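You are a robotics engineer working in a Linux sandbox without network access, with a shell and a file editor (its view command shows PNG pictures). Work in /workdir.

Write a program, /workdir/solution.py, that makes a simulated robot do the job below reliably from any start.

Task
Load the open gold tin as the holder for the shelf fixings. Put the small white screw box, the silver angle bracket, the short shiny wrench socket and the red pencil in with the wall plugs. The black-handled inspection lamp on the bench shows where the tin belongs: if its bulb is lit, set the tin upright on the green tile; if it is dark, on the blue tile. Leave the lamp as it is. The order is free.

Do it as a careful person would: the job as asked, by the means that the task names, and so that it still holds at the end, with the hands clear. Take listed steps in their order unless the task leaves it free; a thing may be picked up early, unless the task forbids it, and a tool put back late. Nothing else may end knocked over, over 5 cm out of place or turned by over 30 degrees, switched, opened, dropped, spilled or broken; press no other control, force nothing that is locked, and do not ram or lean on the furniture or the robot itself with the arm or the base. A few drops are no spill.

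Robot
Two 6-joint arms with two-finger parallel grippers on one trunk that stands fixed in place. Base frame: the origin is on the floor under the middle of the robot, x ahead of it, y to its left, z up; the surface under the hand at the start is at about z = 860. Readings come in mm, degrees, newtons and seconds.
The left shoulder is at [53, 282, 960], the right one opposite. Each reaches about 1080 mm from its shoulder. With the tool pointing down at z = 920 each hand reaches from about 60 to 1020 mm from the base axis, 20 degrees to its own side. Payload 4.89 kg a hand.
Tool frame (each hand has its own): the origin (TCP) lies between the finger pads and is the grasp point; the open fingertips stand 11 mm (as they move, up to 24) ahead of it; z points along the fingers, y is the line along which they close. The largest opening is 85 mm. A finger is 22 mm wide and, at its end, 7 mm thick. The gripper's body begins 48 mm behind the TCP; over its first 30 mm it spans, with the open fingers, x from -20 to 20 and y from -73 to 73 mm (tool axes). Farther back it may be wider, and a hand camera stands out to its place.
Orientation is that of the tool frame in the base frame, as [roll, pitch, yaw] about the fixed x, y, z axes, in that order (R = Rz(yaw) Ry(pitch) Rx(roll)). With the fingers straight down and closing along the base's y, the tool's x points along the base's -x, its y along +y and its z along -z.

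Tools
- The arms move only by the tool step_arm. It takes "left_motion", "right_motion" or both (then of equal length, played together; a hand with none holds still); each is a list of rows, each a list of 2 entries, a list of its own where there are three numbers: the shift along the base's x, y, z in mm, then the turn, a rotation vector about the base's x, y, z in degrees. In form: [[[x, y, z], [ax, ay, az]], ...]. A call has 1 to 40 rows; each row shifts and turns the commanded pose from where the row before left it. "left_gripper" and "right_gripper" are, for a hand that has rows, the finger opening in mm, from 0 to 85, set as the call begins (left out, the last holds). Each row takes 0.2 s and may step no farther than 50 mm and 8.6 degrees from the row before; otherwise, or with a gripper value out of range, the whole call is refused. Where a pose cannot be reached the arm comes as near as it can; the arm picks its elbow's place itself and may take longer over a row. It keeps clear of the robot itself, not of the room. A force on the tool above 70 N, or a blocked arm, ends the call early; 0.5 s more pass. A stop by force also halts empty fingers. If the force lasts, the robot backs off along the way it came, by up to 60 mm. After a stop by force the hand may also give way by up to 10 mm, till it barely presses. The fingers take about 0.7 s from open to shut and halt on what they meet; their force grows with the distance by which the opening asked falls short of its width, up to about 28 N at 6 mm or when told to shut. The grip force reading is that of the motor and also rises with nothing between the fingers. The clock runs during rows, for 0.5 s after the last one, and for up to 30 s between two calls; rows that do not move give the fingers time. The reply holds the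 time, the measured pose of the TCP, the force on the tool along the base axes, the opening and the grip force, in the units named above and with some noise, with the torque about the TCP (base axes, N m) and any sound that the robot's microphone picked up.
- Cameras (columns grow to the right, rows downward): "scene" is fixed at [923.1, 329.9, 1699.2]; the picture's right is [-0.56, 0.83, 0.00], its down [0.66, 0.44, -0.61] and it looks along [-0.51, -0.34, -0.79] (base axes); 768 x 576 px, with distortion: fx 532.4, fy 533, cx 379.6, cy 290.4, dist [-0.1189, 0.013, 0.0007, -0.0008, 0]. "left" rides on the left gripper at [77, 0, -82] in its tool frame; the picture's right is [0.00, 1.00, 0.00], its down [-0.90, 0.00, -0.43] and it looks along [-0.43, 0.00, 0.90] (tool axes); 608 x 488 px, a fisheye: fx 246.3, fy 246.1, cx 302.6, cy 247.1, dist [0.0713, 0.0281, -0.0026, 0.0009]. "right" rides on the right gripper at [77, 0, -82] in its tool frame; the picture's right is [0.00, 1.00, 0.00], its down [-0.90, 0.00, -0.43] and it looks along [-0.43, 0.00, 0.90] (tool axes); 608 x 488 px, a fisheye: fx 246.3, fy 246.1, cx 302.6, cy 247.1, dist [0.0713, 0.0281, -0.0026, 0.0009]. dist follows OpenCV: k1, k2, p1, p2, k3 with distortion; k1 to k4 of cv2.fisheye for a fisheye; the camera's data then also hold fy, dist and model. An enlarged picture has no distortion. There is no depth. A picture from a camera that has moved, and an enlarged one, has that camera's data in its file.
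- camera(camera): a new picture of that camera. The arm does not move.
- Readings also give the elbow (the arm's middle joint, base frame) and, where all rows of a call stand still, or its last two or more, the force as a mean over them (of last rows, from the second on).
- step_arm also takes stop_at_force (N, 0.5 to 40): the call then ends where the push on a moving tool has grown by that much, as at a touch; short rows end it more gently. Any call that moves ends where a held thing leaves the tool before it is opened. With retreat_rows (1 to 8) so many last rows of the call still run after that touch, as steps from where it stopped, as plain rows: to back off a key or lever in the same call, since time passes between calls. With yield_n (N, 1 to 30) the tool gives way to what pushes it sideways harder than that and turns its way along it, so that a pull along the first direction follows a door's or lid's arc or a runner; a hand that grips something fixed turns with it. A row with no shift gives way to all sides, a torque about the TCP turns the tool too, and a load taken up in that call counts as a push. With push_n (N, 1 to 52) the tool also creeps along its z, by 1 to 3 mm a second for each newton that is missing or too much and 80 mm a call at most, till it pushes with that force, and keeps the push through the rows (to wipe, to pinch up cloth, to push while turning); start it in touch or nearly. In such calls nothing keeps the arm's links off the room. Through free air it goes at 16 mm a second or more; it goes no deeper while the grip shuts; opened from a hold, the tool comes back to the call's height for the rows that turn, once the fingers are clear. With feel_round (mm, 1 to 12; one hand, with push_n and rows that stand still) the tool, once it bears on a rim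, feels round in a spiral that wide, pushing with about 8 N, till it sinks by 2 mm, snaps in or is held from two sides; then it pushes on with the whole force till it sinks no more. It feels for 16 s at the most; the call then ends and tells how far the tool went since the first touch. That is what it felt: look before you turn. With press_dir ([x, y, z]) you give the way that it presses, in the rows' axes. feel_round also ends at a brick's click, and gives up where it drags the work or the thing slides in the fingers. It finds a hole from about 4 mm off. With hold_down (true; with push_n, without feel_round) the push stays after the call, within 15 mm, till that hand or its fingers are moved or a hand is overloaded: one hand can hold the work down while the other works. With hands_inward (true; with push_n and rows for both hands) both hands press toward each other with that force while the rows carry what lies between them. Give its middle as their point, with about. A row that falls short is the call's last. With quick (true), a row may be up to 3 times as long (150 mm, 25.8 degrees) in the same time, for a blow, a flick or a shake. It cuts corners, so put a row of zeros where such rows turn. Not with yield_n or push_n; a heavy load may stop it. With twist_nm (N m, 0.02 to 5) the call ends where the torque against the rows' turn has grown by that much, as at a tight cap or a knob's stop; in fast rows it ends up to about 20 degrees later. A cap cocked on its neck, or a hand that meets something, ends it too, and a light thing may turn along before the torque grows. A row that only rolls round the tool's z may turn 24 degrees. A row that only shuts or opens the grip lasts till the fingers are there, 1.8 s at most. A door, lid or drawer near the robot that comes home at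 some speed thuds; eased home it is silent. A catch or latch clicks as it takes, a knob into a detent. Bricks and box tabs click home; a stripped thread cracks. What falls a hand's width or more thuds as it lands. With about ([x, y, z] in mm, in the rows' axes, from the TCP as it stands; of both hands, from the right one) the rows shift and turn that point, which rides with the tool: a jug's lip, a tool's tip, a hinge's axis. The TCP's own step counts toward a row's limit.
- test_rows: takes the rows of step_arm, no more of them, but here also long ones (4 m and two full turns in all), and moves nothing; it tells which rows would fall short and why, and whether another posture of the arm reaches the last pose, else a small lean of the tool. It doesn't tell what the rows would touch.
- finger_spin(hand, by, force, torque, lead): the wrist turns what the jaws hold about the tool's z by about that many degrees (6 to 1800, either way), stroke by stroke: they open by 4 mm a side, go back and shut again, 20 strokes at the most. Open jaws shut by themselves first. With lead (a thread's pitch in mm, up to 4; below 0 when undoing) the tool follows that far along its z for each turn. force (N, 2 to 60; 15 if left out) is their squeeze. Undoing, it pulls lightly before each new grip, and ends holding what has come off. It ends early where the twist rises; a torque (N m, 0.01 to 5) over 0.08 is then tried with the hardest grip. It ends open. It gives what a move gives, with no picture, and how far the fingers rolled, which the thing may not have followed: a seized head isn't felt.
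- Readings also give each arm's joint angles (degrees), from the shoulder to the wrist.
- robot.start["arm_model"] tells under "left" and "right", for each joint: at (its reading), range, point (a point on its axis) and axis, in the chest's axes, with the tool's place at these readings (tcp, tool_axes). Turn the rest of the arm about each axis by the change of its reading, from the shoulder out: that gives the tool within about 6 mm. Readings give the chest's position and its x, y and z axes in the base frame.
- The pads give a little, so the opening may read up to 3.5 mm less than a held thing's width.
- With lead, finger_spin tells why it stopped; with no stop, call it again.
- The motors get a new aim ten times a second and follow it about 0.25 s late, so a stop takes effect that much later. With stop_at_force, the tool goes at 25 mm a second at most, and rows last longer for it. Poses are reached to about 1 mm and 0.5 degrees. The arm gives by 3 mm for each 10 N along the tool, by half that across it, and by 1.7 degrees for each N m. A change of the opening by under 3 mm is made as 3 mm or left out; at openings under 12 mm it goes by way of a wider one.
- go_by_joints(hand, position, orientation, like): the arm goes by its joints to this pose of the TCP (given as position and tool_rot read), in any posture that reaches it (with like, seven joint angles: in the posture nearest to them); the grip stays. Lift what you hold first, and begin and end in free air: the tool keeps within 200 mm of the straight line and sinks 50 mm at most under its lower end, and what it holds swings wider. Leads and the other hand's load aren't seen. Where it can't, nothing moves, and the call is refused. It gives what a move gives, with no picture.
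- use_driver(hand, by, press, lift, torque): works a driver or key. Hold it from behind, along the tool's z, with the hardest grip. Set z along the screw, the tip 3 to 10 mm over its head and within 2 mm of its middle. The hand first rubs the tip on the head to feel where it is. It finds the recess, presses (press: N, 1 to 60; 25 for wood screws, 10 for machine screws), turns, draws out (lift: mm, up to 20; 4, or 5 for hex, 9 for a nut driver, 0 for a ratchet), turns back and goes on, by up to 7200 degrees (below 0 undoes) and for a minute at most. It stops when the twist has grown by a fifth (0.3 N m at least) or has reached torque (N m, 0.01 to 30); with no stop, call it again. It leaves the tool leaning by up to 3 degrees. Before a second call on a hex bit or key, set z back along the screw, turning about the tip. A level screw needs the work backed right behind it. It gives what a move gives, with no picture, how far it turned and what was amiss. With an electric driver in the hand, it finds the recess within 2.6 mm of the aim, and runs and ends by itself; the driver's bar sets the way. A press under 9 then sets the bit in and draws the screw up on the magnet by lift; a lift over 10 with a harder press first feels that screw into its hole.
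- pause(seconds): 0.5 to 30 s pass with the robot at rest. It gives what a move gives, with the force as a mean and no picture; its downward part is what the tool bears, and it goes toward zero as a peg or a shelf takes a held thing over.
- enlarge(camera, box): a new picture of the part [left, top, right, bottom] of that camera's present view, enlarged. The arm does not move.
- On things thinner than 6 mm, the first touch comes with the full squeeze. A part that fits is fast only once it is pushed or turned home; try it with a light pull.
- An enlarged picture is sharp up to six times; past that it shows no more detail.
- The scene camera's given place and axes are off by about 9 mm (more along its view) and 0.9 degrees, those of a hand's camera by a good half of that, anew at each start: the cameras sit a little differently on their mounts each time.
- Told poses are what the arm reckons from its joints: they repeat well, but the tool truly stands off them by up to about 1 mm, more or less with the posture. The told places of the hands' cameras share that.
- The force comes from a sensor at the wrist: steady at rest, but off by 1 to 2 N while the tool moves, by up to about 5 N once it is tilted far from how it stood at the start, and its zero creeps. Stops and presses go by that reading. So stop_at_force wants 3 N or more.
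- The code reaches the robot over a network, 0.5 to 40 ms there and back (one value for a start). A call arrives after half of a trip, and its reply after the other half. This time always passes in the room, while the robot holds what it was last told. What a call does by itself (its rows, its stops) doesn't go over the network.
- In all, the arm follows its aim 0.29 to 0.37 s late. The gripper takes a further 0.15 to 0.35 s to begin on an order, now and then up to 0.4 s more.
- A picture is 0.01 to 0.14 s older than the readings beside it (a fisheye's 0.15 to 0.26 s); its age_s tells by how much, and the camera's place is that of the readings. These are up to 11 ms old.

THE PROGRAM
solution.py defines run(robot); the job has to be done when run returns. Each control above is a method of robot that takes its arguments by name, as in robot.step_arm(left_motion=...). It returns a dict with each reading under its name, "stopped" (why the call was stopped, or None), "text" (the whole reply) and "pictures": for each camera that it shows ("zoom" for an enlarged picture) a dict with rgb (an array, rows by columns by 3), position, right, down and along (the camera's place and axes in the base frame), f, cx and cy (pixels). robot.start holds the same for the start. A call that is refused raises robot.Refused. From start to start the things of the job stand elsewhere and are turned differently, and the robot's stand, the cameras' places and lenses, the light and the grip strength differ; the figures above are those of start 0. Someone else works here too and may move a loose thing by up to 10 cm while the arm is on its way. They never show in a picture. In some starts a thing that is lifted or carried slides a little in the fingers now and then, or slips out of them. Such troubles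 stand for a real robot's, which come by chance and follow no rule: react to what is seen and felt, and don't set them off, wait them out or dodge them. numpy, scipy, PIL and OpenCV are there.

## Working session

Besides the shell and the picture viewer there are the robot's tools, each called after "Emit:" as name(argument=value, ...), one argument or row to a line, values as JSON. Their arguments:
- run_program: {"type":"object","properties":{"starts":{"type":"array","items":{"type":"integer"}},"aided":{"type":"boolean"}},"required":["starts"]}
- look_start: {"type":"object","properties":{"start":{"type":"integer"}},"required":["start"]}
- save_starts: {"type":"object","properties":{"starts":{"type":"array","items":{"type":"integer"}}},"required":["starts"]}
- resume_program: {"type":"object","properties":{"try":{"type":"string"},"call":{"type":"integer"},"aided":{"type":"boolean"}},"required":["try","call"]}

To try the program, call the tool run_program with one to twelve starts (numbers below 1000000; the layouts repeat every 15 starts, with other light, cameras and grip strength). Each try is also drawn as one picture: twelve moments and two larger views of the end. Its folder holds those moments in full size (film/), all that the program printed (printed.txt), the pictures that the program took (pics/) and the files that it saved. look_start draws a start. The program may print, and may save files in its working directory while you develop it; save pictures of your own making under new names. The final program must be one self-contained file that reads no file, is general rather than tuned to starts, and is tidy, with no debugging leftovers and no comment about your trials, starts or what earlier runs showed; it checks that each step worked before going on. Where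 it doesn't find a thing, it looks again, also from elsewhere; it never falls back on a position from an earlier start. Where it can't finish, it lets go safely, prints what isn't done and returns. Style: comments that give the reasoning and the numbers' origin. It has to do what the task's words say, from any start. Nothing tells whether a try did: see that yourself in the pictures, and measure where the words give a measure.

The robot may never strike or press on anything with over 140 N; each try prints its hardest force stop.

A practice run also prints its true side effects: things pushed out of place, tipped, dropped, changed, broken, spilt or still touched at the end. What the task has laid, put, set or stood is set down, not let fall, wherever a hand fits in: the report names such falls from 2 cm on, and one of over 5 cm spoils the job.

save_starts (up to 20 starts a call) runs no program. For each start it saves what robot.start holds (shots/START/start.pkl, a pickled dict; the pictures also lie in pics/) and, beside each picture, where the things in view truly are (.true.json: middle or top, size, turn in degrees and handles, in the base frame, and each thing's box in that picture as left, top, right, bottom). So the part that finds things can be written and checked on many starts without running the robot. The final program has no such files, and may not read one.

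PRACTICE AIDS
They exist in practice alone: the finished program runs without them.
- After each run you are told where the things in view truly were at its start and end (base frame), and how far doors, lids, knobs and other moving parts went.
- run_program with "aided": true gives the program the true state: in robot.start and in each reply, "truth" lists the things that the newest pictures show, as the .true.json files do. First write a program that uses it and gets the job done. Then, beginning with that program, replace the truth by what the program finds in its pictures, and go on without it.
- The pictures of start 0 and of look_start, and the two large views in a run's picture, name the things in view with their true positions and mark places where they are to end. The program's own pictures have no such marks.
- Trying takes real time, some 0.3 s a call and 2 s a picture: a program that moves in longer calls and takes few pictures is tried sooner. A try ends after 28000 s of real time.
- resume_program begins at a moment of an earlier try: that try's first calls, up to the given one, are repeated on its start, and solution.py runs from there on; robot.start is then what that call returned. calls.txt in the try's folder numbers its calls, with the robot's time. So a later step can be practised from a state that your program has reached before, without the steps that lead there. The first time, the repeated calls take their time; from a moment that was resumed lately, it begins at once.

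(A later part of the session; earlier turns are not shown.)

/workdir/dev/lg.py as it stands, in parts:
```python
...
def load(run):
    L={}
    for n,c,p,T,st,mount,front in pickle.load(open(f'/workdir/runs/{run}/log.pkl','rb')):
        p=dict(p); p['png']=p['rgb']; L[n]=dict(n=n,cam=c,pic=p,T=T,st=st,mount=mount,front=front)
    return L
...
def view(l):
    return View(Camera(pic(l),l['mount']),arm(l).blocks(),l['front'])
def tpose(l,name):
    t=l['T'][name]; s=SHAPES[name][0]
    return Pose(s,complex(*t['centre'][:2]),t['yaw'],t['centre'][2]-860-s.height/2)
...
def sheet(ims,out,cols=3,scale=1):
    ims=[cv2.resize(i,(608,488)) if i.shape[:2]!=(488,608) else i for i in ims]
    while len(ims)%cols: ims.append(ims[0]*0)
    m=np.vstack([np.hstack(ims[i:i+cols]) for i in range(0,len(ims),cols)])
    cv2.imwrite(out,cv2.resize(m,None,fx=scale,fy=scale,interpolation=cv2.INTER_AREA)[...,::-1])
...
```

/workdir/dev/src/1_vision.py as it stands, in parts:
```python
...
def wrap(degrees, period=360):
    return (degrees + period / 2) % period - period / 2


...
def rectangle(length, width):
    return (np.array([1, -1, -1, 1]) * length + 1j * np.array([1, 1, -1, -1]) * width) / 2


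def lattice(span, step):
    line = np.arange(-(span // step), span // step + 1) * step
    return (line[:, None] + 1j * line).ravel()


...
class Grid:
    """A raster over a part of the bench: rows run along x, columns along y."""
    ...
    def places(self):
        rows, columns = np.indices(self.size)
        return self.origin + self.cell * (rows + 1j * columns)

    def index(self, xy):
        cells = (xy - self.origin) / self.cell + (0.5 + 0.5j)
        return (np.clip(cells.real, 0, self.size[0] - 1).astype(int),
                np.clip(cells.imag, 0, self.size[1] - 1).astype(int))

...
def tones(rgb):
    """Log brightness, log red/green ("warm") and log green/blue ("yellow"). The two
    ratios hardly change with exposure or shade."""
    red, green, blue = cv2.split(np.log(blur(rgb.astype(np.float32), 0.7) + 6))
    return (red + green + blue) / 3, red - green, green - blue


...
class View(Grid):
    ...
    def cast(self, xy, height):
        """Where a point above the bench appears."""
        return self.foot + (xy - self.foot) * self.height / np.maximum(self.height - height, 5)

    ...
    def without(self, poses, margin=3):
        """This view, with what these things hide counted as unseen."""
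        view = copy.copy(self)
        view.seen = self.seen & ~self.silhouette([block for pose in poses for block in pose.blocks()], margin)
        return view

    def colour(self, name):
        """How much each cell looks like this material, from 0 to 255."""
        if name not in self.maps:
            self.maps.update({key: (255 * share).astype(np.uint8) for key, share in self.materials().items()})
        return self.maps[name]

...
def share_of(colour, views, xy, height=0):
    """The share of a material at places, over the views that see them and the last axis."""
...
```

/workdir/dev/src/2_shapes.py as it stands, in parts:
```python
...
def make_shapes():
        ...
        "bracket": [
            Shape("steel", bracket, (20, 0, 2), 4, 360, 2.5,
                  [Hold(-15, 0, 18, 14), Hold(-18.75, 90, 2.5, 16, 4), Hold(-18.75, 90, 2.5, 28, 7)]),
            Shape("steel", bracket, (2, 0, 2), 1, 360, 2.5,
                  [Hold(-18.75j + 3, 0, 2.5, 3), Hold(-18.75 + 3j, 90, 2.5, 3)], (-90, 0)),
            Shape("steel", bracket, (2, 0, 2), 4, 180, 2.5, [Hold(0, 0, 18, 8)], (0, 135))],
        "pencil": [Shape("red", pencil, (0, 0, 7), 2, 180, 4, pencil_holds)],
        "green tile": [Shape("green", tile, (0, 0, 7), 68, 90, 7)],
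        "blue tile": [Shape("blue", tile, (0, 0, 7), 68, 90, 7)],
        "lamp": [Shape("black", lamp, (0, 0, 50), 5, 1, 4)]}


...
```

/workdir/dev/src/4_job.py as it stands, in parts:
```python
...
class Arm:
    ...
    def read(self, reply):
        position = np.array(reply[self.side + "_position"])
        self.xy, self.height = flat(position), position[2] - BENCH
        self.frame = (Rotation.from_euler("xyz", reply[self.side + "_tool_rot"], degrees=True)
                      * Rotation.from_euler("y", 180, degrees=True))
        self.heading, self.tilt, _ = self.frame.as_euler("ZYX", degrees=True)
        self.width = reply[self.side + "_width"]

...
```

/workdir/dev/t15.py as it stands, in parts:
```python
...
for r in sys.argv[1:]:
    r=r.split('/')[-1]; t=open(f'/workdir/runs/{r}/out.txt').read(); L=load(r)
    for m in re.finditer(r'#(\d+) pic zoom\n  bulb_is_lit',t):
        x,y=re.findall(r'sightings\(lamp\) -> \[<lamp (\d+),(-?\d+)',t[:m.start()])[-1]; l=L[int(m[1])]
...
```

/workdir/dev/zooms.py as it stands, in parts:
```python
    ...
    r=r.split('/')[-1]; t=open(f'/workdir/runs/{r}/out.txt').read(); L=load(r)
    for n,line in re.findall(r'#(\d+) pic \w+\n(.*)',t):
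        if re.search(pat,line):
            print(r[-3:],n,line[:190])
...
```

```bash
cd /workdir/runs; grep -m1 -B4 -A3 "could not" 010_start2/out.txt | cut -c1-220; echo; grep -m1 -B4 -A3 "could not" 010_start11/out.txt | cut -c1-220; echo; for s in 5 10 12 14; do grep -A3 -E "plan_place" 010_start$s/out.txt | grep plan_place| sed 's/ -\?[0-9]*,-\?[0-9]* y.*>)//' | tr '\n' ' '; grep -m1 -o "<tin [^>]*>" 010_start$s/out.txt; done; grep -B11 -m2 covered 010_start5/out.txt | tail -12| cut -c1-130; grep -B11 -m2 covered 010_start8/out.txt | tail -12| cut -c1-130; grep -B6 "did not close" 010_start8/out.txt | cut -c1-150
```

```text
    #113 228s l 284.2,-140.3 z116.7 h-89 F[-0.2, -0.2, -5.4] w4.8 g41   tin[82, 1, -35] y179 t1
    #114 pic left
  covered_tile(<green tile 309,-298 y13 l0 s0.96 E1.5/0/t0>) -> <green tile 113,-258 y13 l0 s0.96 E200.4/0/t0> 0s
    #115 229s l 178.1,-191.0 z116.8 h-89 F[0.8, 0.1, -5.7] w4.8 g42   tin[82, 1, -35] y179 t1
tin: the left arm could not get there.
    #116 231s l 177.7,-190.1 z182.0 h-88 F[1.5, 0.5, -7.2] w4.8 g42   tin[82, 2, -34] y-180 t1
    #117 234s l 337.6,6.5 z181.6 h-89 F[0.1, -0.5, -5.7] w4.8 g41   tin[81, 2, -36] y179 t1
    #118 239s l 337.6,6.1 z72.8 h-89 F[-1.1, 0.0, -0.1] w4.8 g41   tin[81, 2, -34] y179 t0

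    #68 pic right
  refine in reach_down <socket 278,334 y9 l0 s0.70 E2.6/-0/t0> shift 1.4
    #69 131s r 276.7,335.3 z115.2 h-1 F[-0.1, 0.0, 1.4] w50.1 g0   
    #70 133s r 276.9,335.1 z82.9 h-1 F[-0.1, 0.0, 1.2] w50.1 g0   
socket: the right arm could not get there.
    #71 135s r 276.4,335.2 z184.7 h-1 F[0.2, 0.6, 0.3] w50.4 g0   
    #72 136s r 308.8,334.9 z185.2 h-0 F[-0.2, 0.6, 0.3] w85.1 g0   
    #73 pic right

  plan_place(<pencil -> [322,-78 50.0] 0s   plan_place(<bracket -> [359,-65 33.7] 0s   plan_place(<socket -> [303,-34 648.0] 0s   plan_place(<screw box -> [306,-37 109.2] 0s   plan_place(<screw box -> [367,-67 181.7] 0s   plan_place(<screw box -> [301,-39 108.7] 0s <tin 322,-80 y3 l0 s0.64 E1.7/-0/t0>
  plan_place(<pencil -> [480,16 124.0] 0s   plan_place(<bracket -> [522,29 377.7] 0s   plan_place(<socket -> [431,7 723.6] 0s   plan_place(<screw box -> [434,14 347.8] 0s   plan_place(<screw box -> [466,59 272.7] 0s   plan_place(<screw box -> [433,16 345.6] 0s   plan_place(<screw box -> [465,60 271.5] 0s   plan_place(<screw box -> [436,-1 182.2] 0s <tin 480,15 y78 l0 s0.63 E1.4/-0/t0>
  plan_place(<pencil -> [485,-79 43.5] 0s   plan_place(<bracket -> [476,-41 298.5] 0s   plan_place(<socket(0, 90) -> [509,-104 133.1] 0s   plan_place(<screw box -> [515,-109 314.0] 0s   plan_place(<screw box -> [516,-109 314.4] 0s <tin 485,-79 y-1 l0 s0.69 E1.2/1/t0>
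  plan_place(<pencil -> [402,-48 342.7] 0s   plan_place(<bracket -> [377,-76 416.7] 0s   plan_place(<socket -> [376,2 297.7] 0s   plan_place(<screw box -> [377,-91 597.1] 0s   plan_place(<screw box -> [414,-52 523.2] 0s <tin 400,-49 y29 l0 s0.64 E2.7/1/t0>
    #126 238s r 644.8,-193.5 z184.8 h0 F[-0.1, -0.4, -0.5] w85.2 g0   
    #127 pic right
    #128 240s r 488.7,-194.0 z185.6 h0 F[0.3, -0.2, -0.8] w85.2 g0   
    #129 pic right
    #130 242s r 489.2,-349.3 z185.0 h0 F[0.0, 0.2, -0.6] w85.2 g0   
    #131 pic right
    #132 244s r 645.0,-348.4 z185.2 h0 F[-0.1, 0.1, -0.4] w85.2 g0   
    #133 pic right
    #134 246s r 566.7,-272.2 z185.3 h0 F[0.4, 0.0, -0.4] w85.2 g0   
    #135 pic right
  sightings(tin) -> [<tin 490,-272 y6 l7 s0.78 E0.6/1/t0>] 0s
  covered_tile(<green tile 490,-270 y0 l0 s0.90 E0.5/0/t0>) -> None 0s
    #129 243s r 696.1,-142.7 z184.5 h0 F[-0.5, 0.1, -0.3] w85.3 g0   
    #130 pic right
    #131 245s r 540.9,-142.8 z185.1 h0 F[-0.1, -0.3, -0.3] w85.3 g0   
    #132 pic right
    #133 247s r 539.4,-298.1 z184.8 h0 F[-0.5, -0.3, -0.2] w85.3 g0   
    #134 pic right
    #135 249s r 694.8,-299.1 z185.2 h0 F[-0.7, -0.1, -0.8] w85.3 g0   
    #136 pic right
    #137 251s r 617.6,-220.8 z185.0 h0 F[0.1, -0.5, -0.3] w85.3 g0   
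    #138 pic right
  sightings(tin) -> [<tin 541,-222 y67 l7 s0.67 E1.3/-1/t0>] 0s
  covered_tile(<green tile 540,-221 y-1 l0 s0.93 E1.1/-1/t0>) -> <green tile 648,-439 y8 l0 s0.93 E243.9/8/t0> 0s
    #68 pic right
  refine in reach_down <socket 354,-20 y-4 l0 s0.57 E1.8/0/t0> shift 1.1
    #69 132s r 353.2,-20.0 z115.5 h-1 F[-0.3, 0.5, 0.2] w50.0 g0   
    #70 136s r 353.3,-19.8 z40.3 h-1 F[-0.1, 0.3, 0.3] w50.0 g0   socket[333, 40, 878] y49 t0
    #71 138s r 353.3,-19.8 z40.4 h-1 F[-0.1, 0.3, 0.0] w0.0 g33   
    #72 140s r 353.3,-19.8 z40.4 h-1 F[0.2, 0.2, 0.3] w50.0 g0   
socket: the fingers did not close on it.
```

```bash
cd /workdir/dev; cat > t16.py <<'E'
from lg import *
import re
ims=[]
for r in sys.argv[1:]:
    r=r.split('/')[-1]; t=open(f'/workdir/runs/{r}/out.txt').read(); L=load(r)
    ms=[m for m in re.finditer(r'sightings\(tin\).*\n  covered_tile',t)]
    if not ms: continue
    ns=[int(n) for n in re.findall(r'#(\d+) pic',t[:ms[0].start()])[-5:]]
    name='blue tile' if 'blue tile.' in t else 'green tile'
    tin=tpose(L[ns[-1]],'tin'); tile=tpose(L[ns[-1]],name)
    n0=int(re.findall(r'#(\d+) pic \w+\n  sightings\('+name,t)[0]); v=view(L[n0]); T=tones(v.rgb)
    def at(xy,s=30): c=v.index(xy+lattice(s,3)); return '%5.2f %5.2f'%tuple(np.median(k[c]) for k in T[1:])
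    w=(v.colour('wood')>200)&v.seen
    V=[view(L[n]).without([tin],0) for n in ns[:4]]
    P=Grid(tile.xy+rectangle(260,260),1).places()[...,None]
    g=share_of(name.split()[0],V,P,7); wd=share_of('wood',V,P,7)
    lamp=tpose(L[ns[-1]],'lamp').xy
    print(r[4:].ljust(8),'tile',at(tile.xy),'vinyl',at(lamp-204-180j),'wood %.2f %.2f'%tuple(np.median(k[w]) for k in T[1:]),'green area %.0f'%g[abs(P[...,0]-tile.xy)<108].sum(),'turn %.0f'%wrap(tin.yaw-tile.yaw,90))
    if r in('010_start5','010_start8'):
        im=(np.dstack([wd,g,g*0])*255).astype(np.uint8); ims.append(im)
        for u in V[:2]:
            c=u.index(u.cast(P[...,0],7)); im=u.rgb[c].copy(); im[~u.seen[c]]//=2; ims.append(im)
sheet(ims,'m0.png',3,0.7)
E
python3 t16.py ../runs/00[789]* ../runs/010*
```

```text
start3   tile -0.16  0.18 vinyl  0.08  0.10 wood 0.19 0.37 green area 388 turn 6
start4   tile -0.11  0.21 vinyl  0.16  0.22 wood 0.24 0.41 green area 1377 turn 35
start7   tile -0.15  0.21 vinyl  0.08  0.11 wood 0.20 0.39 green area 517 turn -11
start9   tile -0.18  0.18 vinyl  0.07  0.12 wood 0.18 0.38 green area 672 turn 15
start7   tile -0.15  0.21 vinyl  0.08  0.11 wood 0.20 0.39 green area 585 turn -13
start1   tile -0.23 -0.10 vinyl  0.11  0.23 wood 0.22 0.42 green area 491 turn 12
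start13  tile -0.18  0.19 vinyl  0.07  0.10 wood 0.19 0.39 green area 1239 turn 27
start6   tile -0.14  0.18 vinyl  0.08  0.09 wood 0.21 0.37 green area 1583 turn -42
start10  tile -0.19  0.17 vinyl  0.13  0.27 wood 0.17 0.37 green area 1651 turn -41
start11  tile -0.16  0.18 vinyl  0.07  0.08 wood 0.20 0.37 green area 1106 turn -24
start12  tile -0.16  0.22 vinyl  0.08  0.14 wood 0.21 0.43 green area 350 turn 1
start14  tile -0.17  0.21 vinyl  0.08  0.11 wood 0.20 0.37 green area 1289 turn 28
start5   tile -0.18  0.22 vinyl  0.07  0.11 wood 0.18 0.38 green area 381 turn 5
start8   tile -0.23  0.17 vinyl  0.01  0.07 wood 0.13 0.34 green area 1096 turn -22
```

View /workdir/dev/m0.png

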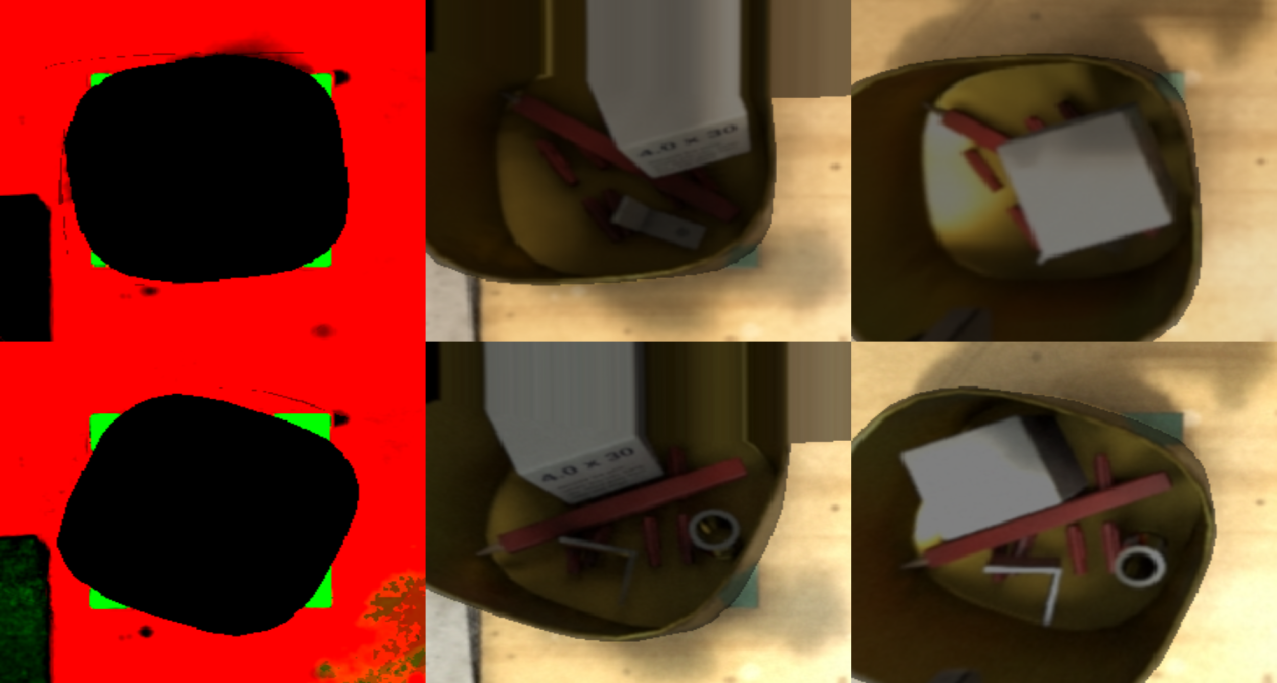

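```bash
cd /workdir/dev; ls; wc -l src/*; cat build.sh; cat src/1_vision.py
```

```text
__pycache__
a.txt
aided1.py
b.txt
build.sh
cal0.npy
core.py
data.py
drop.py
f.sh
force_draw.py
geo.py
lamps.py
lg.py
logger.py
m0.png
m1.png
m2.png
m3.png
mont.py
see.py
show.py
src
t1.py
t10.py
t11.py
t12.py
t13.py
t14.py
t15.py
t16.py
t2.py
t3.py
t4.py
t5.py
t6.py
t7.py
t8.py
t9.py
tab.py
zooms.py
  327 src/1_vision.py
  290 src/2_shapes.py
  208 src/3_plan.py
  532 src/4_job.py
 1357 total
#!/bin/sh
# build.sh [final | extra dev files...]
cd /workdir/dev; cat src/*.py > core.py
if [ "$1" = final ]; then cp core.py ../solution.py; else cat core.py logger.py "$@" > ../solution.py; fi
python3 -c "import core" 
"""Load the gold tin with four fixings and set it on the tile that the lamp names.

Both hand cameras survey the bench and are calibrated on its grain. Things are found
by matching 3-D outlines of known size to the pictures. Each is looked at again from
close by, gripped where the fingers have most room, and lowered into the tin until it
touches. The tin is moved last, when the fixings no longer stand in its way.

Lengths are in mm and angles in degrees. A place on the bench is the complex number
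x + iy in the base frame; a height is measured from the bench top.
"""
import contextlib
import copy
import itertools
from dataclasses import dataclass, replace

import cv2
import numpy as np
from scipy.optimize import least_squares
from scipy.spatial.transform import Rotation

BENCH = 860.0       # z of the bench top, from the task
TIN_HALF = 84.0     # the tin is 168 across its flats, with 2 mm walls and floor
TIN_HEIGHT = 78.0
TIN_SHEET = 2.0
TILE_HEIGHT = 7.0
BULB_HEIGHT = 205.0  # middle of the bulb, which is 60 wide and 84 tall


# ---------------------------------------------------------------- small helpers

def unit(degrees):
    return np.exp(1j * np.radians(degrees))


def bearing(xy):
    return np.degrees(np.angle(xy))


def wrap(degrees, period=360):
    return (degrees + period / 2) % period - period / 2


def ramp(value, zero, one):
    """A soft threshold: 0 at `zero`, 1 at `one`."""
    return np.clip((value - zero) / (one - zero), 0, 1)


def blur(image, sigma):
    return cv2.GaussianBlur(image, (0, 0), sigma)


def flat(points):
    return points[..., 0] + 1j * points[..., 1]


def spatial(xy, height):
    return np.stack(np.broadcast_arrays(np.real(xy), np.imag(xy), height), -1)


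def circle(count):
    return unit(np.arange(count) * 360 / count)


def rectangle(length, width):
    return (np.array([1, -1, -1, 1]) * length + 1j * np.array([1, 1, -1, -1]) * width) / 2


def lattice(span, step):
    line = np.arange(-(span // step), span // step + 1) * step
    return (line[:, None] + 1j * line).ravel()


# ---------------------------------------------------------------- pictures

class Camera:
    """One hand-camera picture. `mount` corrects the told pose by a shift and a
    rotation vector, both in the camera's own axes."""

    def __init__(self, picture, mount):
        self.picture = picture
        told = Rotation.from_matrix(np.column_stack([picture[k] for k in ("right", "down", "along")]))
        self.axes = (told * Rotation.from_rotvec(mount[3:], degrees=True)).as_matrix()
        self.place = np.asarray(picture["position"]) + told.apply(mount[:3]) - [0, 0, BENCH]
        self.focal = np.array([picture["f"], picture.get("fy", picture["f"])])
        self.centre = np.array([picture["cx"], picture["cy"]])
        self.size = np.array(picture["rgb"].shape[1::-1])
        self.fisheye = picture.get("model") == "fisheye"  # enlarged pictures are not

    def project(self, points):
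        local = (points - self.place) @ self.axes
        if self.fisheye:
            radius = abs(flat(local)) + 1e-9
            angle = np.arctan2(radius, local[..., 2])
            scale = angle * np.polyval([*self.picture["dist"][::-1], 1], angle ** 2) / radius
        else:
            scale = 1 / np.maximum(local[..., 2], 1e-3)
        return local[..., :2] * scale[..., None] * self.focal + self.centre

    def on_bench(self, pixels):
        rays = (np.asarray(pixels, float) - self.centre) / self.focal
        if self.fisheye:
            rays = cv2.fisheye.undistortPoints(rays[:, None], np.eye(3), np.asarray(self.picture["dist"]))[:, 0]
        rays = np.column_stack([rays, np.ones(len(rays))]) @ self.axes.T
        return flat(self.place) + flat(rays) * self.place[2] / np.maximum(-rays[:, 2], 0.3)

    def sample(self, points):
        """The colours at a 2-D array of points, and which of them are in the picture."""
        pixels = self.project(points).astype(np.float32)
        shown = ((pixels > 2) & (pixels < self.size - 3)).all(-1)
        if self.fisheye:  # its image circle is as wide as the picture
            shown &= np.linalg.norm(pixels - self.centre, axis=-1) < 0.48 * self.size[0]
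        rgb = cv2.remap(self.picture["rgb"], pixels, None, cv2.INTER_LINEAR, borderMode=cv2.BORDER_REPLICATE)
        return rgb, shown


class Grid:
    """A raster over a part of the bench: rows run along x, columns along y."""

    def __init__(self, corners, cell):
        self.origin = corners.real.min() + 1j * corners.imag.min()
        self.cell = cell
        self.size = (int(np.ptp(corners.real) / cell) + 2, int(np.ptp(corners.imag) / cell) + 2)

    def places(self):
        rows, columns = np.indices(self.size)
        return self.origin + self.cell * (rows + 1j * columns)

    def index(self, xy):
        cells = (xy - self.origin) / self.cell + (0.5 + 0.5j)
        return (np.clip(cells.real, 0, self.size[0] - 1).astype(int),
                np.clip(cells.imag, 0, self.size[1] - 1).astype(int))

    def cover(self, point_sets, margin=0):
        """The cells within `margin` of the convex hull of any of the sets."""
        mask = np.zeros(self.size, np.uint8)
        for xy in point_sets:
            cells = (xy - self.origin) / self.cell
            hull = cv2.convexHull(np.column_stack([cells.imag, cells.real]).round().astype(np.int32))
            cv2.fillConvexPoly(mask, hull, 1)
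            cv2.polylines(mask, [hull], True, 1, 1 + int(2 * margin / self.cell))
        return mask > 0


def tones(rgb):
    """Log brightness, log red/green ("warm") and log green/blue ("yellow"). The two
    ratios hardly change with exposure or shade."""
    red, green, blue = cv2.split(np.log(blur(rgb.astype(np.float32), 0.7) + 6))
    return (red + green + blue) / 3, red - green, green - blue


def woody(warm, yellow):
    """The bench reads about 0.2 warm and 0.4 yellow, and less where it is overexposed."""
    return (warm > 0) & (warm < 0.36) & (yellow > 0.2) & (yellow < 0.55)


class View(Grid):
    """A picture laid out on the bench plane, as if the camera looked straight down.
    `hand` is the gripper that hides part of it; `front` is the x of the bench's edge."""

    def __init__(self, camera, hand, front):
        self.camera, self.hand, self.front = camera, hand, front
        self.foot, self.height = flat(camera.place), camera.place[2]
        if camera.fisheye:
            super().__init__(self.foot + self.height * rectangle(3, 3), self.height / camera.focal[0])
        else:
            corners = camera.on_bench(camera.size * [[0, 0], [0, 1], [1, 0], [1, 1]])
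            super().__init__(corners, max(np.ptp(corners.real), np.ptp(corners.imag)) / 700)
        self.rgb, self.seen = camera.sample(spatial(self.places(), 0))
        self.seen[[0, -1]] = self.seen[:, [0, -1]] = False  # where index() puts all that is outside
        self.seen &= ~self.silhouette(hand, 3 * self.cell)
        self.maps = {}

    def cast(self, xy, height):
        """Where a point above the bench appears."""
        return self.foot + (xy - self.foot) * self.height / np.maximum(self.height - height, 5)

    def near(self, xy):
        """Beyond about 52 degrees from straight down a picture is too smeared to use."""
        return abs(xy - self.foot) < 1.3 * self.height

    def silhouette(self, blocks, margin):
        return self.cover([self.cast(flat(block), block[:, 2]) for block in blocks], margin)

    def without(self, poses, margin=3):
        """This view, with what these things hide counted as unseen."""
        view = copy.copy(self)
        view.seen = self.seen & ~self.silhouette([block for pose in poses for block in pose.blocks()], margin)
        return view

    def colour(self, name):
        """How much each cell looks like this material, from 0 to 255."""
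        if name not in self.maps:
            self.maps.update({key: (255 * share).astype(np.uint8) for key, share in self.materials().items()})
        return self.maps[name]

    def materials(self):
        # Typical (warm, yellow): gold (0.3, 1), red (1, 0.25), orange (0.5, 0.7),
        # green (-0.1, 0.17), blue (-0.25, -0.1), white and steel (0.1, 0.12).
        light, warm, yellow = tones(self.rgb)
        over_bench = self.places().real > self.front + 2
        wood = (self.seen & over_bench & woody(warm, yellow)).astype(np.float32)

        def of_wood_nearby(tone):
            total, weight = (cv2.resize(m, None, fx=1 / 8, fy=1 / 8, interpolation=cv2.INTER_AREA)
                             for m in (tone * wood, wood))
            total, weight = (blur(m, 3 / self.cell) + 0.02 * m.mean() + 1e-9 for m in (total, weight))
            return cv2.resize(total / weight, self.size[::-1])

        # Strong light bleaches the wood, so grey and dark are judged against the wood nearby.
        darker = of_wood_nearby(light) - light
        paler = of_wood_nearby(yellow) - yellow
        green = ramp(warm, 0.03, -0.04) * ramp(yellow, 0.04, 0.1)
        blue = ramp(warm, -0.02, -0.1) * ramp(yellow, 0.1, 0.02)
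        # A tile's blurred border with the wood passes through grey: leave that out too.
        plain = ramp(warm, 0.45, 0.35) * (1 - cv2.dilate(np.maximum(green, blue), np.ones((5, 5))))
        grey = ramp(paler, 0.04, 0.13) * plain
        dull = ramp(darker, 0.3, 0.7) * plain * ramp(yellow, 0.8, 0.6)
        bare = wood * (1 - grey) * ramp(darker, 0.9, 0.6) * ramp(light, 3.9, 4.2)
        return dict(
            gold=ramp(yellow, 0.55, 0.75), green=green, blue=blue,
            red=ramp(warm - yellow, 0.1, 0.4) * ramp(warm, 0.35, 0.55) * over_bench,
            white=grey * ramp(darker, 0.35, 0.1),
            steel=np.maximum(grey, dull) * over_bench,  # it mirrors the lights or the dark room
            black=ramp(darker, 0.5, 0.9) * ramp(yellow, 0.7, 0.55) * over_bench,
            wood=bare, other=1 - bare)

    def edges(self, slack):
        """Edge directions, spread over `slack` mm: complex numbers at twice the angle of
        the gradient, of length near 1 on a clear edge and near 0 on the wood's grain
        (whose gradient is about 0.01 a cell)."""
        sigma = 2 ** (max(round(2 * np.log2(0.5 * slack / self.cell)), -1) / 2)
        if sigma not in self.maps:
            doubled = power = 0
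            for tone, weight in zip(tones(self.rgb), (1, 1.5, 1.5)):
                along_x, along_y = np.gradient(weight * tone)
                doubled = doubled + (along_x + 1j * along_y) ** 2
                power = power + along_x ** 2 + along_y ** 2
            self.maps[sigma] = ((blur(doubled.real, sigma) + 1j * blur(doubled.imag, sigma))
                                / (blur(power, sigma) + 0.025 ** 2 / max(sigma, 1)))
        return self.maps[sigma]


def share_of(colour, views, xy, height=0):
    """The share of a material at places, over the views that see them and the last axis."""
    total = count = 0
    for view in views:
        cell = view.index(view.cast(xy, height))
        seen = view.seen[cell]
        total, count = total + (seen * view.colour(colour)[cell]).sum(-1) / 255, count + seen.sum(-1)
    return total / np.maximum(count, 1)


def bench_front(views):
    """The x at which the dark floor gives way to the bench."""
    xs = np.arange(100, 500, 2)
    wood = share_of("wood", views, xs[:, None] + 1j * np.arange(-400, 400, 10))
    return xs[np.argmin(np.cumsum(wood - 0.45))]


def grain_matches(first, second, reach):
    """Pixels of two views that show the same spot of wood, at most `reach` cells apart."""
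    grid = Grid((first.foot + second.foot) / 2 + rectangle(560, 560), 1.4)
    places = grid.places()
    grain, wood = [], True
    for view in (first, second):
        light, warm, yellow = tones(view.camera.sample(spatial(places, 0))[0])
        grain.append(blur(light, 0.7) - blur(light, 5))
        wood = wood & view.seen[view.index(places)] & woody(warm, yellow) & (light > 4.3)
    half = 10
    border = half + reach
    usable = cv2.erode(wood.astype(np.uint8), np.ones((2 * half + 5, 2 * half + 5), np.uint8))
    usable = np.pad(usable[border:-border, border:-border], border)
    marks = cv2.goodFeaturesToTrack(grain[0], 100, 0.005, 12, mask=usable, blockSize=7)
    pairs = []
    for j, i in [] if marks is None else marks[:, 0].astype(int):
        likeness = cv2.matchTemplate(grain[1][i - border:i + border + 1, j - border:j + border + 1],
                                     grain[0][i - half:i + half + 1, j - half:j + half + 1], cv2.TM_CCOEFF_NORMED)
        _, peak, _, (column, row) = cv2.minMaxLoc(likeness)
        if peak > 0.75 and 0 < row < 2 * reach and 0 < column < 2 * reach:
            fine = [(a - c) / (2 * (a + c - 2 * b) - 1e-9)  # the top of a parabola through the peak
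                    for a, b, c in (likeness[row - 1:row + 2, column], likeness[row, column - 1:column + 2])]
            shift = grid.cell * complex(row + fine[0] - reach, column + fine[1] - reach)
            pairs.append([places[i, j], places[i, j] + shift])
    pairs = np.array(pairs, complex).reshape(-1, 2)
    return [view.camera.project(spatial(pairs[:, k], 0)) for k, view in enumerate((first, second))]


def calibrate(views):
    """The mount error that makes one camera's views of the bench's grain coincide. The
    views must differ in place and in heading, or a part of the error stays hidden."""
    usual = np.array([5, 5, 5, 0.5, 0.5, 0.5])  # the task's figures, as a weak pull toward no error
    mount = np.zeros(6)
    for reach in (18, 4):
        pairs = [(a.camera.picture, b.camera.picture, *grain_matches(a, b, reach))
                 for a, b in itertools.combinations(views, 2)]

        def misfit(guess):
            gaps = [Camera(a, guess).on_bench(p) - Camera(b, guess).on_bench(q) for a, b, p, q in pairs if len(p)]
            # The pull is split into many small terms, which the robust loss does not flatten.
            return np.concatenate([gap.view(float) for gap in gaps] + [np.repeat(0.2 * guess / usual, 25)])

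        mount = least_squares(misfit, mount, loss="soft_l1", f_scale=0.5).x
        views = [View(Camera(view.camera.picture, mount), view.hand, view.front) for view in views]
    return mount


def bulb_is_lit(camera, lamp):
    """Judge the bulb in a side view of the lamp; None if the lamp's head is not there."""
    across = 1j * unit(bearing(lamp - flat(camera.place)))

    def patch(width, bottom, top):
        rgb, shown = camera.sample(spatial(lamp + across * np.arange(-width / 2, width / 2),
                                           np.arange(bottom, top)[:, None]))
        return rgb.min(-1) if shown.all() else None

    head = patch(44, BULB_HEIGHT - 80, BULB_HEIGHT - 62)
    bulb = patch(36, BULB_HEIGHT - 24, BULB_HEIGHT + 22)
    white = np.percentile(blur(camera.picture["rgb"], 1).max(-1), 99.7)
    if head is None or bulb is None or np.median(head) > 0.5 * white:
        return None
    # A lit bulb is at the camera's white in all channels, and evenly so. A dark one only
    # reflects the room: it is dimmer, and shaded toward its sides and underside. The
    # lowest quarter is left out for the wires of the cage.
    dim, bright = np.percentile(bulb, [25, 85])
    return bool(dim > 0.8 * white and dim > 0.91 * bright)
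```

```bash
cd /workdir/dev; cat src/2_shapes.py
```

```text
# ---------------------------------------------------------------- shapes and finding them

def prism(outline, bottom, top, spacing, crease):
    """A convex solid as (corners, edge pieces). A piece is its middle, its vector, the
    normals of the faces to its left and right, and `crease`: how plainly it shows when
    it is not on the silhouette."""
    up = np.array([0, 0, 1.0])
    sides = np.roll(outline, -1) - outline
    normals = spatial(-1j * sides / abs(sides), 0)
    pieces = []
    for i, (corner, side) in enumerate(zip(outline, sides)):
        low, high = (spatial(corner + np.array([0, side]), height) for height in (bottom, top))
        for (start, end), left, right, weight in (
                (high, up, normals[i], crease),
                (low, normals[i], -up, crease),
                ((low[0], high[0]), normals[i - 1], normals[i], crease if len(outline) == 4 else 0)):
            count = max(1, round(np.linalg.norm(end - start) / spacing))
            vector = (end - start) / count
            pieces += [[start + (k + 0.5) * vector, vector, left, right, [weight] * 3] for k in range(count)]
    return np.concatenate([spatial(outline, bottom), spatial(outline, top)]), np.array(pieces)


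def bore(radius, length):
    """The two mouths of a hole, each seen only from its own end."""
    corners, pieces = prism(radius * circle(16), 0, length, length, 1)
    pieces = pieces[pieces[:, 1, 2] == 0]
    pieces[:, 2] = pieces[:, 3] = spatial(0j, np.sign(pieces[:, 0, 2] - length / 2))
    return corners, pieces


def top_face(outline, height):
    """A solid of which only the outline of its top is matched."""
    return prism(outline, 0, height, 10, 0)[0], prism(outline, height - 0.1, height, 10, 0)[1]


def tin_outline(half, degrees=np.arange(0, 360, 7.5)):
    """The tin's rounded square, which a superellipse of exponent 3.2 fits."""
    ray = unit(degrees)
    return half * ray / (abs(ray.real) ** 3.2 + abs(ray.imag) ** 3.2) ** (1 / 3.2)


@dataclass(frozen=True)
class Hold:
    """A way to grip a shape from above, in the shape's own frame."""
    at: complex     # place of the TCP
    heading: float  # the fingers close across this direction
    width: float    # of what is then between them
    tips: float     # height of the fingertips over the shape's foot
    cost: float = 0  # how many mm of free room it takes to make up for a poorer grip


class Shape:
    """A thing in one way of resting, with the origin under the middle of its bounds.

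    mark: a point that shows `colour` from every side, as does all within `core` of it.
    period: the turn after which it looks the same. slack: how coarsely it is searched.
    tipped: the turn about x and y that brings `parts` into this way of resting.
    """

    def __init__(self, colour, parts, mark, core, period, slack, holds=(), tipped=(0, 0)):
        self.colour, self.core, self.period, self.slack, self.holds = colour, core, period, slack, holds
        self.tipped = tipped
        turn = Rotation.from_euler("xy", tipped, degrees=True).as_matrix().T
        corners = np.concatenate([corners for corners, _ in parts]) @ turn
        shift = -spatial(flat(corners.min(0) + corners.max(0)) / 2, corners[:, 2].min())
        self.height = np.ptp(corners[:, 2])
        self.radius = abs(flat(corners + shift)).max()
        self.blocks = [corners @ turn + shift for corners, _ in parts]
        self.mark = np.array(mark) @ turn + shift
        pieces = np.concatenate([pieces for _, pieces in parts])
        self.points = pieces[:, 0] @ turn + shift
        self.vectors, self.left, self.right = (pieces[:, k] @ turn for k in (1, 2, 3))
        self.crease = pieces[:, 4, 0]


def make_shapes():
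    """Each thing at its measured size: first as it normally stands, then as it may land."""
    tin = [top_face(tin_outline(TIN_HALF), TIN_HEIGHT)]  # its outside mirrors the bench
    tin_holds = []
    for angle in np.arange(0, 360, 45.0):  # pinched between a flat's middle and a corner, it swivels
        before, at, after = tin_outline(TIN_HALF - TIN_SHEET / 2, angle + np.array([-5, 0, 5]))
        tin_holds.append(Hold(at, bearing(after - before), 3, TIN_HEIGHT - 30, angle % 90 / 6))

    box = [prism(rectangle(55, 60), 0, 52, 9, 0.5)]
    box_holds = [Hold(along * unit(heading), heading, 60, tips, abs(along) / 3 + (tips - 24) / 4)
                 for heading in (0, 90) for along in (0, -10, 10) for tips in (24, 35)]

    socket = [prism(13 * circle(16), 0, 36, 9, 0.7), bore(9.5, 36)]
    slim_socket = [prism(10.5 * circle(16), 0, 36, 9, 0.7), bore(9.5, 36)]  # lying, its flanks mirror the bench
    socket_holds = [Hold(0, heading, 26, tips, (tips - 16) / 2) for heading in range(0, 180, 15) for tips in (16, 24)]

    legs = [prism(rectangle(37.5, 18) + 21.25, 0, 2.5, 6, 0), prism(rectangle(2.5, 18) + 1.25, 0, 40, 6, 0)]
    bracket = [(corners, pieces[np.hypot(pieces[:, 0, 0], pieces[:, 0, 2]) > 4])  # the fold is no outline
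               for corners, pieces in legs]

    pencil = [prism(rectangle(150, 14), 0, 7, 7, 0)]
    pencil_holds = [Hold(along, 0, 14, 1.5, (along / 16) ** 2) for along in range(-48, 49, 8)]

    # Only a tile's glazed top has its colour, and only the lamp's handle is matched.
    tile = [top_face(rectangle(150, 150), TILE_HEIGHT)]
    corners, pieces = prism(14 * circle(16), 0, 100, 8, 0)
    lamp = [(corners, pieces[pieces[:, 0, 2] < 99]), (prism(45 * circle(16), 100, 260, 99, 0)[0], pieces[:0])]

    return {
        "tin": [Shape("gold", tin, (0, 0, 70), 68, 90, 7, tin_holds)],
        "screw box": [Shape("white", box, (0, 0, 48), 15, 180, 4, box_holds)],
        "socket": [
            Shape("steel", socket, (0, 0, 36), 4, 1, 2, socket_holds),
            Shape("steel", slim_socket, (0, 0, 18), 6, 180, 2.5, [Hold(0, 0, 26, 3), Hold(0, 90, 36, 3, 3)], (0, 90))],
        "bracket": [
            Shape("steel", bracket, (20, 0, 2), 4, 360, 2.5,
                  [Hold(-15, 0, 18, 14), Hold(-18.75, 90, 2.5, 16, 4), Hold(-18.75, 90, 2.5, 28, 7)]),
            Shape("steel", bracket, (2, 0, 2), 1, 360, 2.5,
                  [Hold(-18.75j + 3, 0, 2.5, 3), Hold(-18.75 + 3j, 90, 2.5, 3)], (-90, 0)),
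            Shape("steel", bracket, (2, 0, 2), 4, 180, 2.5, [Hold(0, 0, 18, 8)], (0, 135))],
        "pencil": [Shape("red", pencil, (0, 0, 7), 2, 180, 4, pencil_holds)],
        "green tile": [Shape("green", tile, (0, 0, 7), 68, 90, 7)],
        "blue tile": [Shape("blue", tile, (0, 0, 7), 68, 90, 7)],
        "lamp": [Shape("black", lamp, (0, 0, 50), 5, 1, 4)]}


SHAPES = make_shapes()


@dataclass
class Pose:
    shape: Shape
    xy: complex
    yaw: float
    lift: float = 0.0   # height of its foot
    score: float = 0.0  # how well the pictures agree: about 0 by chance, 1 at best

    def placed(self, points):
        return spatial(self.xy + unit(self.yaw) * flat(points), self.lift + points[:, 2])

    def blocks(self):
        return [self.placed(block) for block in self.shape.blocks]

    def carried(self, start, end, turn, rise=0):
        """This pose after what bears it has gone from `start` to `end`, turning by `turn`."""
        return replace(self, xy=end + (self.xy - start) * unit(turn), yaw=self.yaw + turn, lift=self.lift + rise)

    def shift_from(self, other):
        """About how far its outline lies from that of another pose of the thing."""
        if self.shape is not other.shape:
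            return np.inf
        turn = np.radians(wrap(self.yaw - other.yaw, self.shape.period))
        return abs(self.xy - other.xy) + 0.5 * abs(turn) * min(self.shape.radius, 50)


def match(shape, views, xy, yaw, lift, slack):
    """Score many poses at once: half by edges that run along the shape's visible edges,
    half by its colour lying inside the silhouette and not outside."""
    xy, yaw, lift = np.broadcast_arrays(xy, yaw, lift)
    total, weights = np.zeros(len(xy)), np.full(len(xy), 1e-12)
    for view in views:
        near = np.flatnonzero(view.near(xy))
        if not len(near):
            continue
        turn = unit(yaw[near, None])
        away = (xy[near, None] - view.foot) / turn + flat(shape.points)
        depth = np.maximum(view.height - lift[near, None] - shape.points[:, 2], 5)
        left, right = (n[:, 2] * depth > n[:, 0] * away.real + n[:, 1] * away.imag for n in (shape.left, shape.right))
        pose, piece = np.nonzero((left != right) | (left & (shape.crease > 0)))
        inside = left[pose, piece].astype(int) - right[pose, piece]  # the solid's side; 0 on a crease
        slope = away[pose, piece] * turn[pose, 0] / depth[pose, piece]
        place = view.foot + slope * view.height
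        vector = turn[pose, 0] * flat(shape.vectors)[piece] + slope * shape.vectors[piece, 2]
        length = abs(vector) + 1e-9
        cell = view.index(place)
        seen = view.seen[cell]
        edge = -(view.edges(slack)[cell] * (vector.conj() / length) ** 2).real
        inward = 1j * inside * vector / length * max(slack, 1.5 * view.cell)
        colour = view.colour(shape.colour)
        step = (colour[view.index(place + inward)].astype(int) - colour[view.index(place - inward)]) / 255
        score = 0
        for value, weight in ((edge, length * np.where(inside, 1, shape.crease[piece])), (step, length * abs(inside))):
            whole, visible, agreed = (np.bincount(pose, w, len(near))
                                      for w in (weight, weight * seen, weight * seen * value))
            whole = whole + 1e-9
            score = score + 0.5 * agreed / np.maximum(visible, 0.6 * whole)  # a mere scrap counts for less
        trust = (visible / whole) ** 2 / (view.cell * (1 + (abs(xy[near] - view.foot) / view.height) ** 2))
        total[near] += trust * score
        weights[near] += trust
    return total / weights


def refine(pose, views, slack, free_height=False):
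    """Climb to the best pose nearby, in ever finer steps."""
    ways = (0, -1, 1)
    moves = np.array(list(itertools.product(ways, ways, ways, ways if free_height else (0,))))
    while True:
        for step in (slack / 2, slack / 4):
            for _ in range(6):
                # A change of height follows the line of sight, or the outline would be lost at once.
                sight = (views[0].foot - pose.xy) / max(views[0].height - pose.lift - pose.shape.mark[2], 40)
                xy = pose.xy + step * (flat(moves) + moves[:, 3] * sight)
                yaw = pose.yaw + moves[:, 2] * np.degrees(step / min(pose.shape.radius, 50))
                lift = pose.lift + moves[:, 3] * step
                scores = match(pose.shape, views, xy, yaw, lift, slack)
                best = scores.argmax()
                pose = Pose(pose.shape, xy[best], yaw[best], lift[best], scores[best])
                if best == 0:
                    break
        if slack <= 1.5:
            return pose
        slack = max(slack / 2, 1.5)


def search(shape, views, spots, lift=0, keep=4):
    """The few best poses of a shape whose mark lies on one of the spots."""
    height = lift + shape.mark[2]
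    coloured = share_of(shape.colour, views, spots[:, None] + shape.core * circle(12 if shape.core > 20 else 4), height)
    spots, coloured = spots[coloured > 0.25], coloured[coloured > 0.25]
    if not len(spots):
        return []
    # Spots in a wide patch of the colour are the first to be passed over.
    around = share_of(shape.colour, views, spots[:, None] + (1.2 * shape.radius + 8) * circle(18), height)
    spots = spots[np.argsort(2 * around - coloured)[:600]]
    turns = int(np.ceil(shape.period / np.degrees(2 * shape.slack / shape.radius)))
    rough = []
    for yaw in np.arange(turns) * shape.period / turns:
        xy = spots - unit(yaw) * flat(shape.mark)
        scores = match(shape, views, xy, yaw, lift, shape.slack)
        rough += [Pose(shape, xy[i], yaw, lift, scores[i]) for i in np.argsort(-scores)[:30 + 200 // turns]]
    found = []
    while rough and len(found) < keep:
        best = max(rough, key=lambda pose: pose.score)
        found.append(refine(best, views, shape.slack))
        rough = [p for p in rough if abs(p.xy - best.xy) > 15 or abs(wrap(p.yaw - best.yaw, shape.period)) > 50]
    return found


def crowding(pose, views, tiles):
    """The share of a band around the thing that is neither bench nor tile. It tells a
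    small steel part from a cap, button or corner of some larger tool."""
    other = count = 0
    for view in views:
        if view.near(pose.xy):
            band = view.silhouette(pose.blocks(), 12) & ~view.silhouette(pose.blocks(), 4) & view.seen
            band[:view.index(np.complex128(view.front + 3))[0]] = False
            band &= ~view.silhouette([tile.blocks()[0] for tile in tiles], 3)
            other, count = other + (1 - view.colour("wood")[band] / 255).sum(), count + band.sum()
    return other / max(count, 1)



def slide_in_hand(pose, view, heading):
    """How far a held thing lies along the pads from where it is expected."""
    slides = np.arange(-40, 41) * pose.shape.radius / 40
    scores = match(pose.shape, [view], pose.xy + slides * unit(heading), pose.yaw, pose.lift, 5)
    best = np.argmax(scores - abs(slides) / 1000)
    return slides[best] if scores[best] > 0.4 else 0


def covered_tile(tile, views):
    """The pose of a tile of which only some corners may show: the square that covers most
    of its colour and least wood, and in doubt the one nearest to where it was."""
    grid = Grid(tile.xy + rectangle(460, 460), 2)
    places = grid.places()
    evidence = grid.cell ** 2 * (share_of(tile.shape.colour, views, places[..., None], TILE_HEIGHT)
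                                 - share_of("wood", views, places[..., None], TILE_HEIGHT))
    fits = []
    for turn in range(-45, 45, 3):
        square = Grid(rectangle(216, 216), grid.cell).cover([unit(tile.yaw + turn) * flat(tile.shape.blocks[0])])
        area = cv2.filter2D(evidence, -1, square[:-1, :-1].astype(float)) - abs(places - tile.xy) - abs(turn)
        fits.append((area.max(), replace(tile, xy=places.flat[area.argmax()], yaw=tile.yaw + turn)))
    area, pose = max(fits, key=lambda fit: fit[0])
    return pose if area > 0 else None


def newcomer(before, tin_before, after, tin_after):
    """The middle of the largest patch in the tin that differs between two views, if it is
    as large as the bracket seen edge on. Shifts of up to 2 mm are not counted."""
    grid = Grid(tin_outline(TIN_HALF), 1)
    turns = unit(tin_before.yaw + np.array([0, wrap(tin_after.yaw - tin_before.yaw, 90)]))
    old, new = (tones(view.camera.sample(spatial(tin.xy + turn * grid.places(), tin.lift + 15))[0])
                for view, tin, turn in zip((before, after), (tin_before, tin_after), turns))
    inside = grid.cover([tin_outline(TIN_HALF)])
    changed, window = False, np.ones((5, 5))
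    for was, now in zip(old[1:], new[1:]):  # not the brightness, which the arm's shadow changes
        now = now - np.median((now - was)[inside])
        changed = changed | (now > cv2.dilate(was, window) + 0.25) | (now < cv2.erode(was, window) - 0.25)
    _, _, stats, middles = cv2.connectedComponentsWithStats((changed & inside).astype(np.uint8))
    areas = stats[1:, cv2.CC_STAT_AREA]
    if areas.max(initial=0) < 80:
        return None
    column, row = middles[1 + areas.argmax()]
    return tin_after.xy + turns[1] * (grid.origin + complex(row, column))
```

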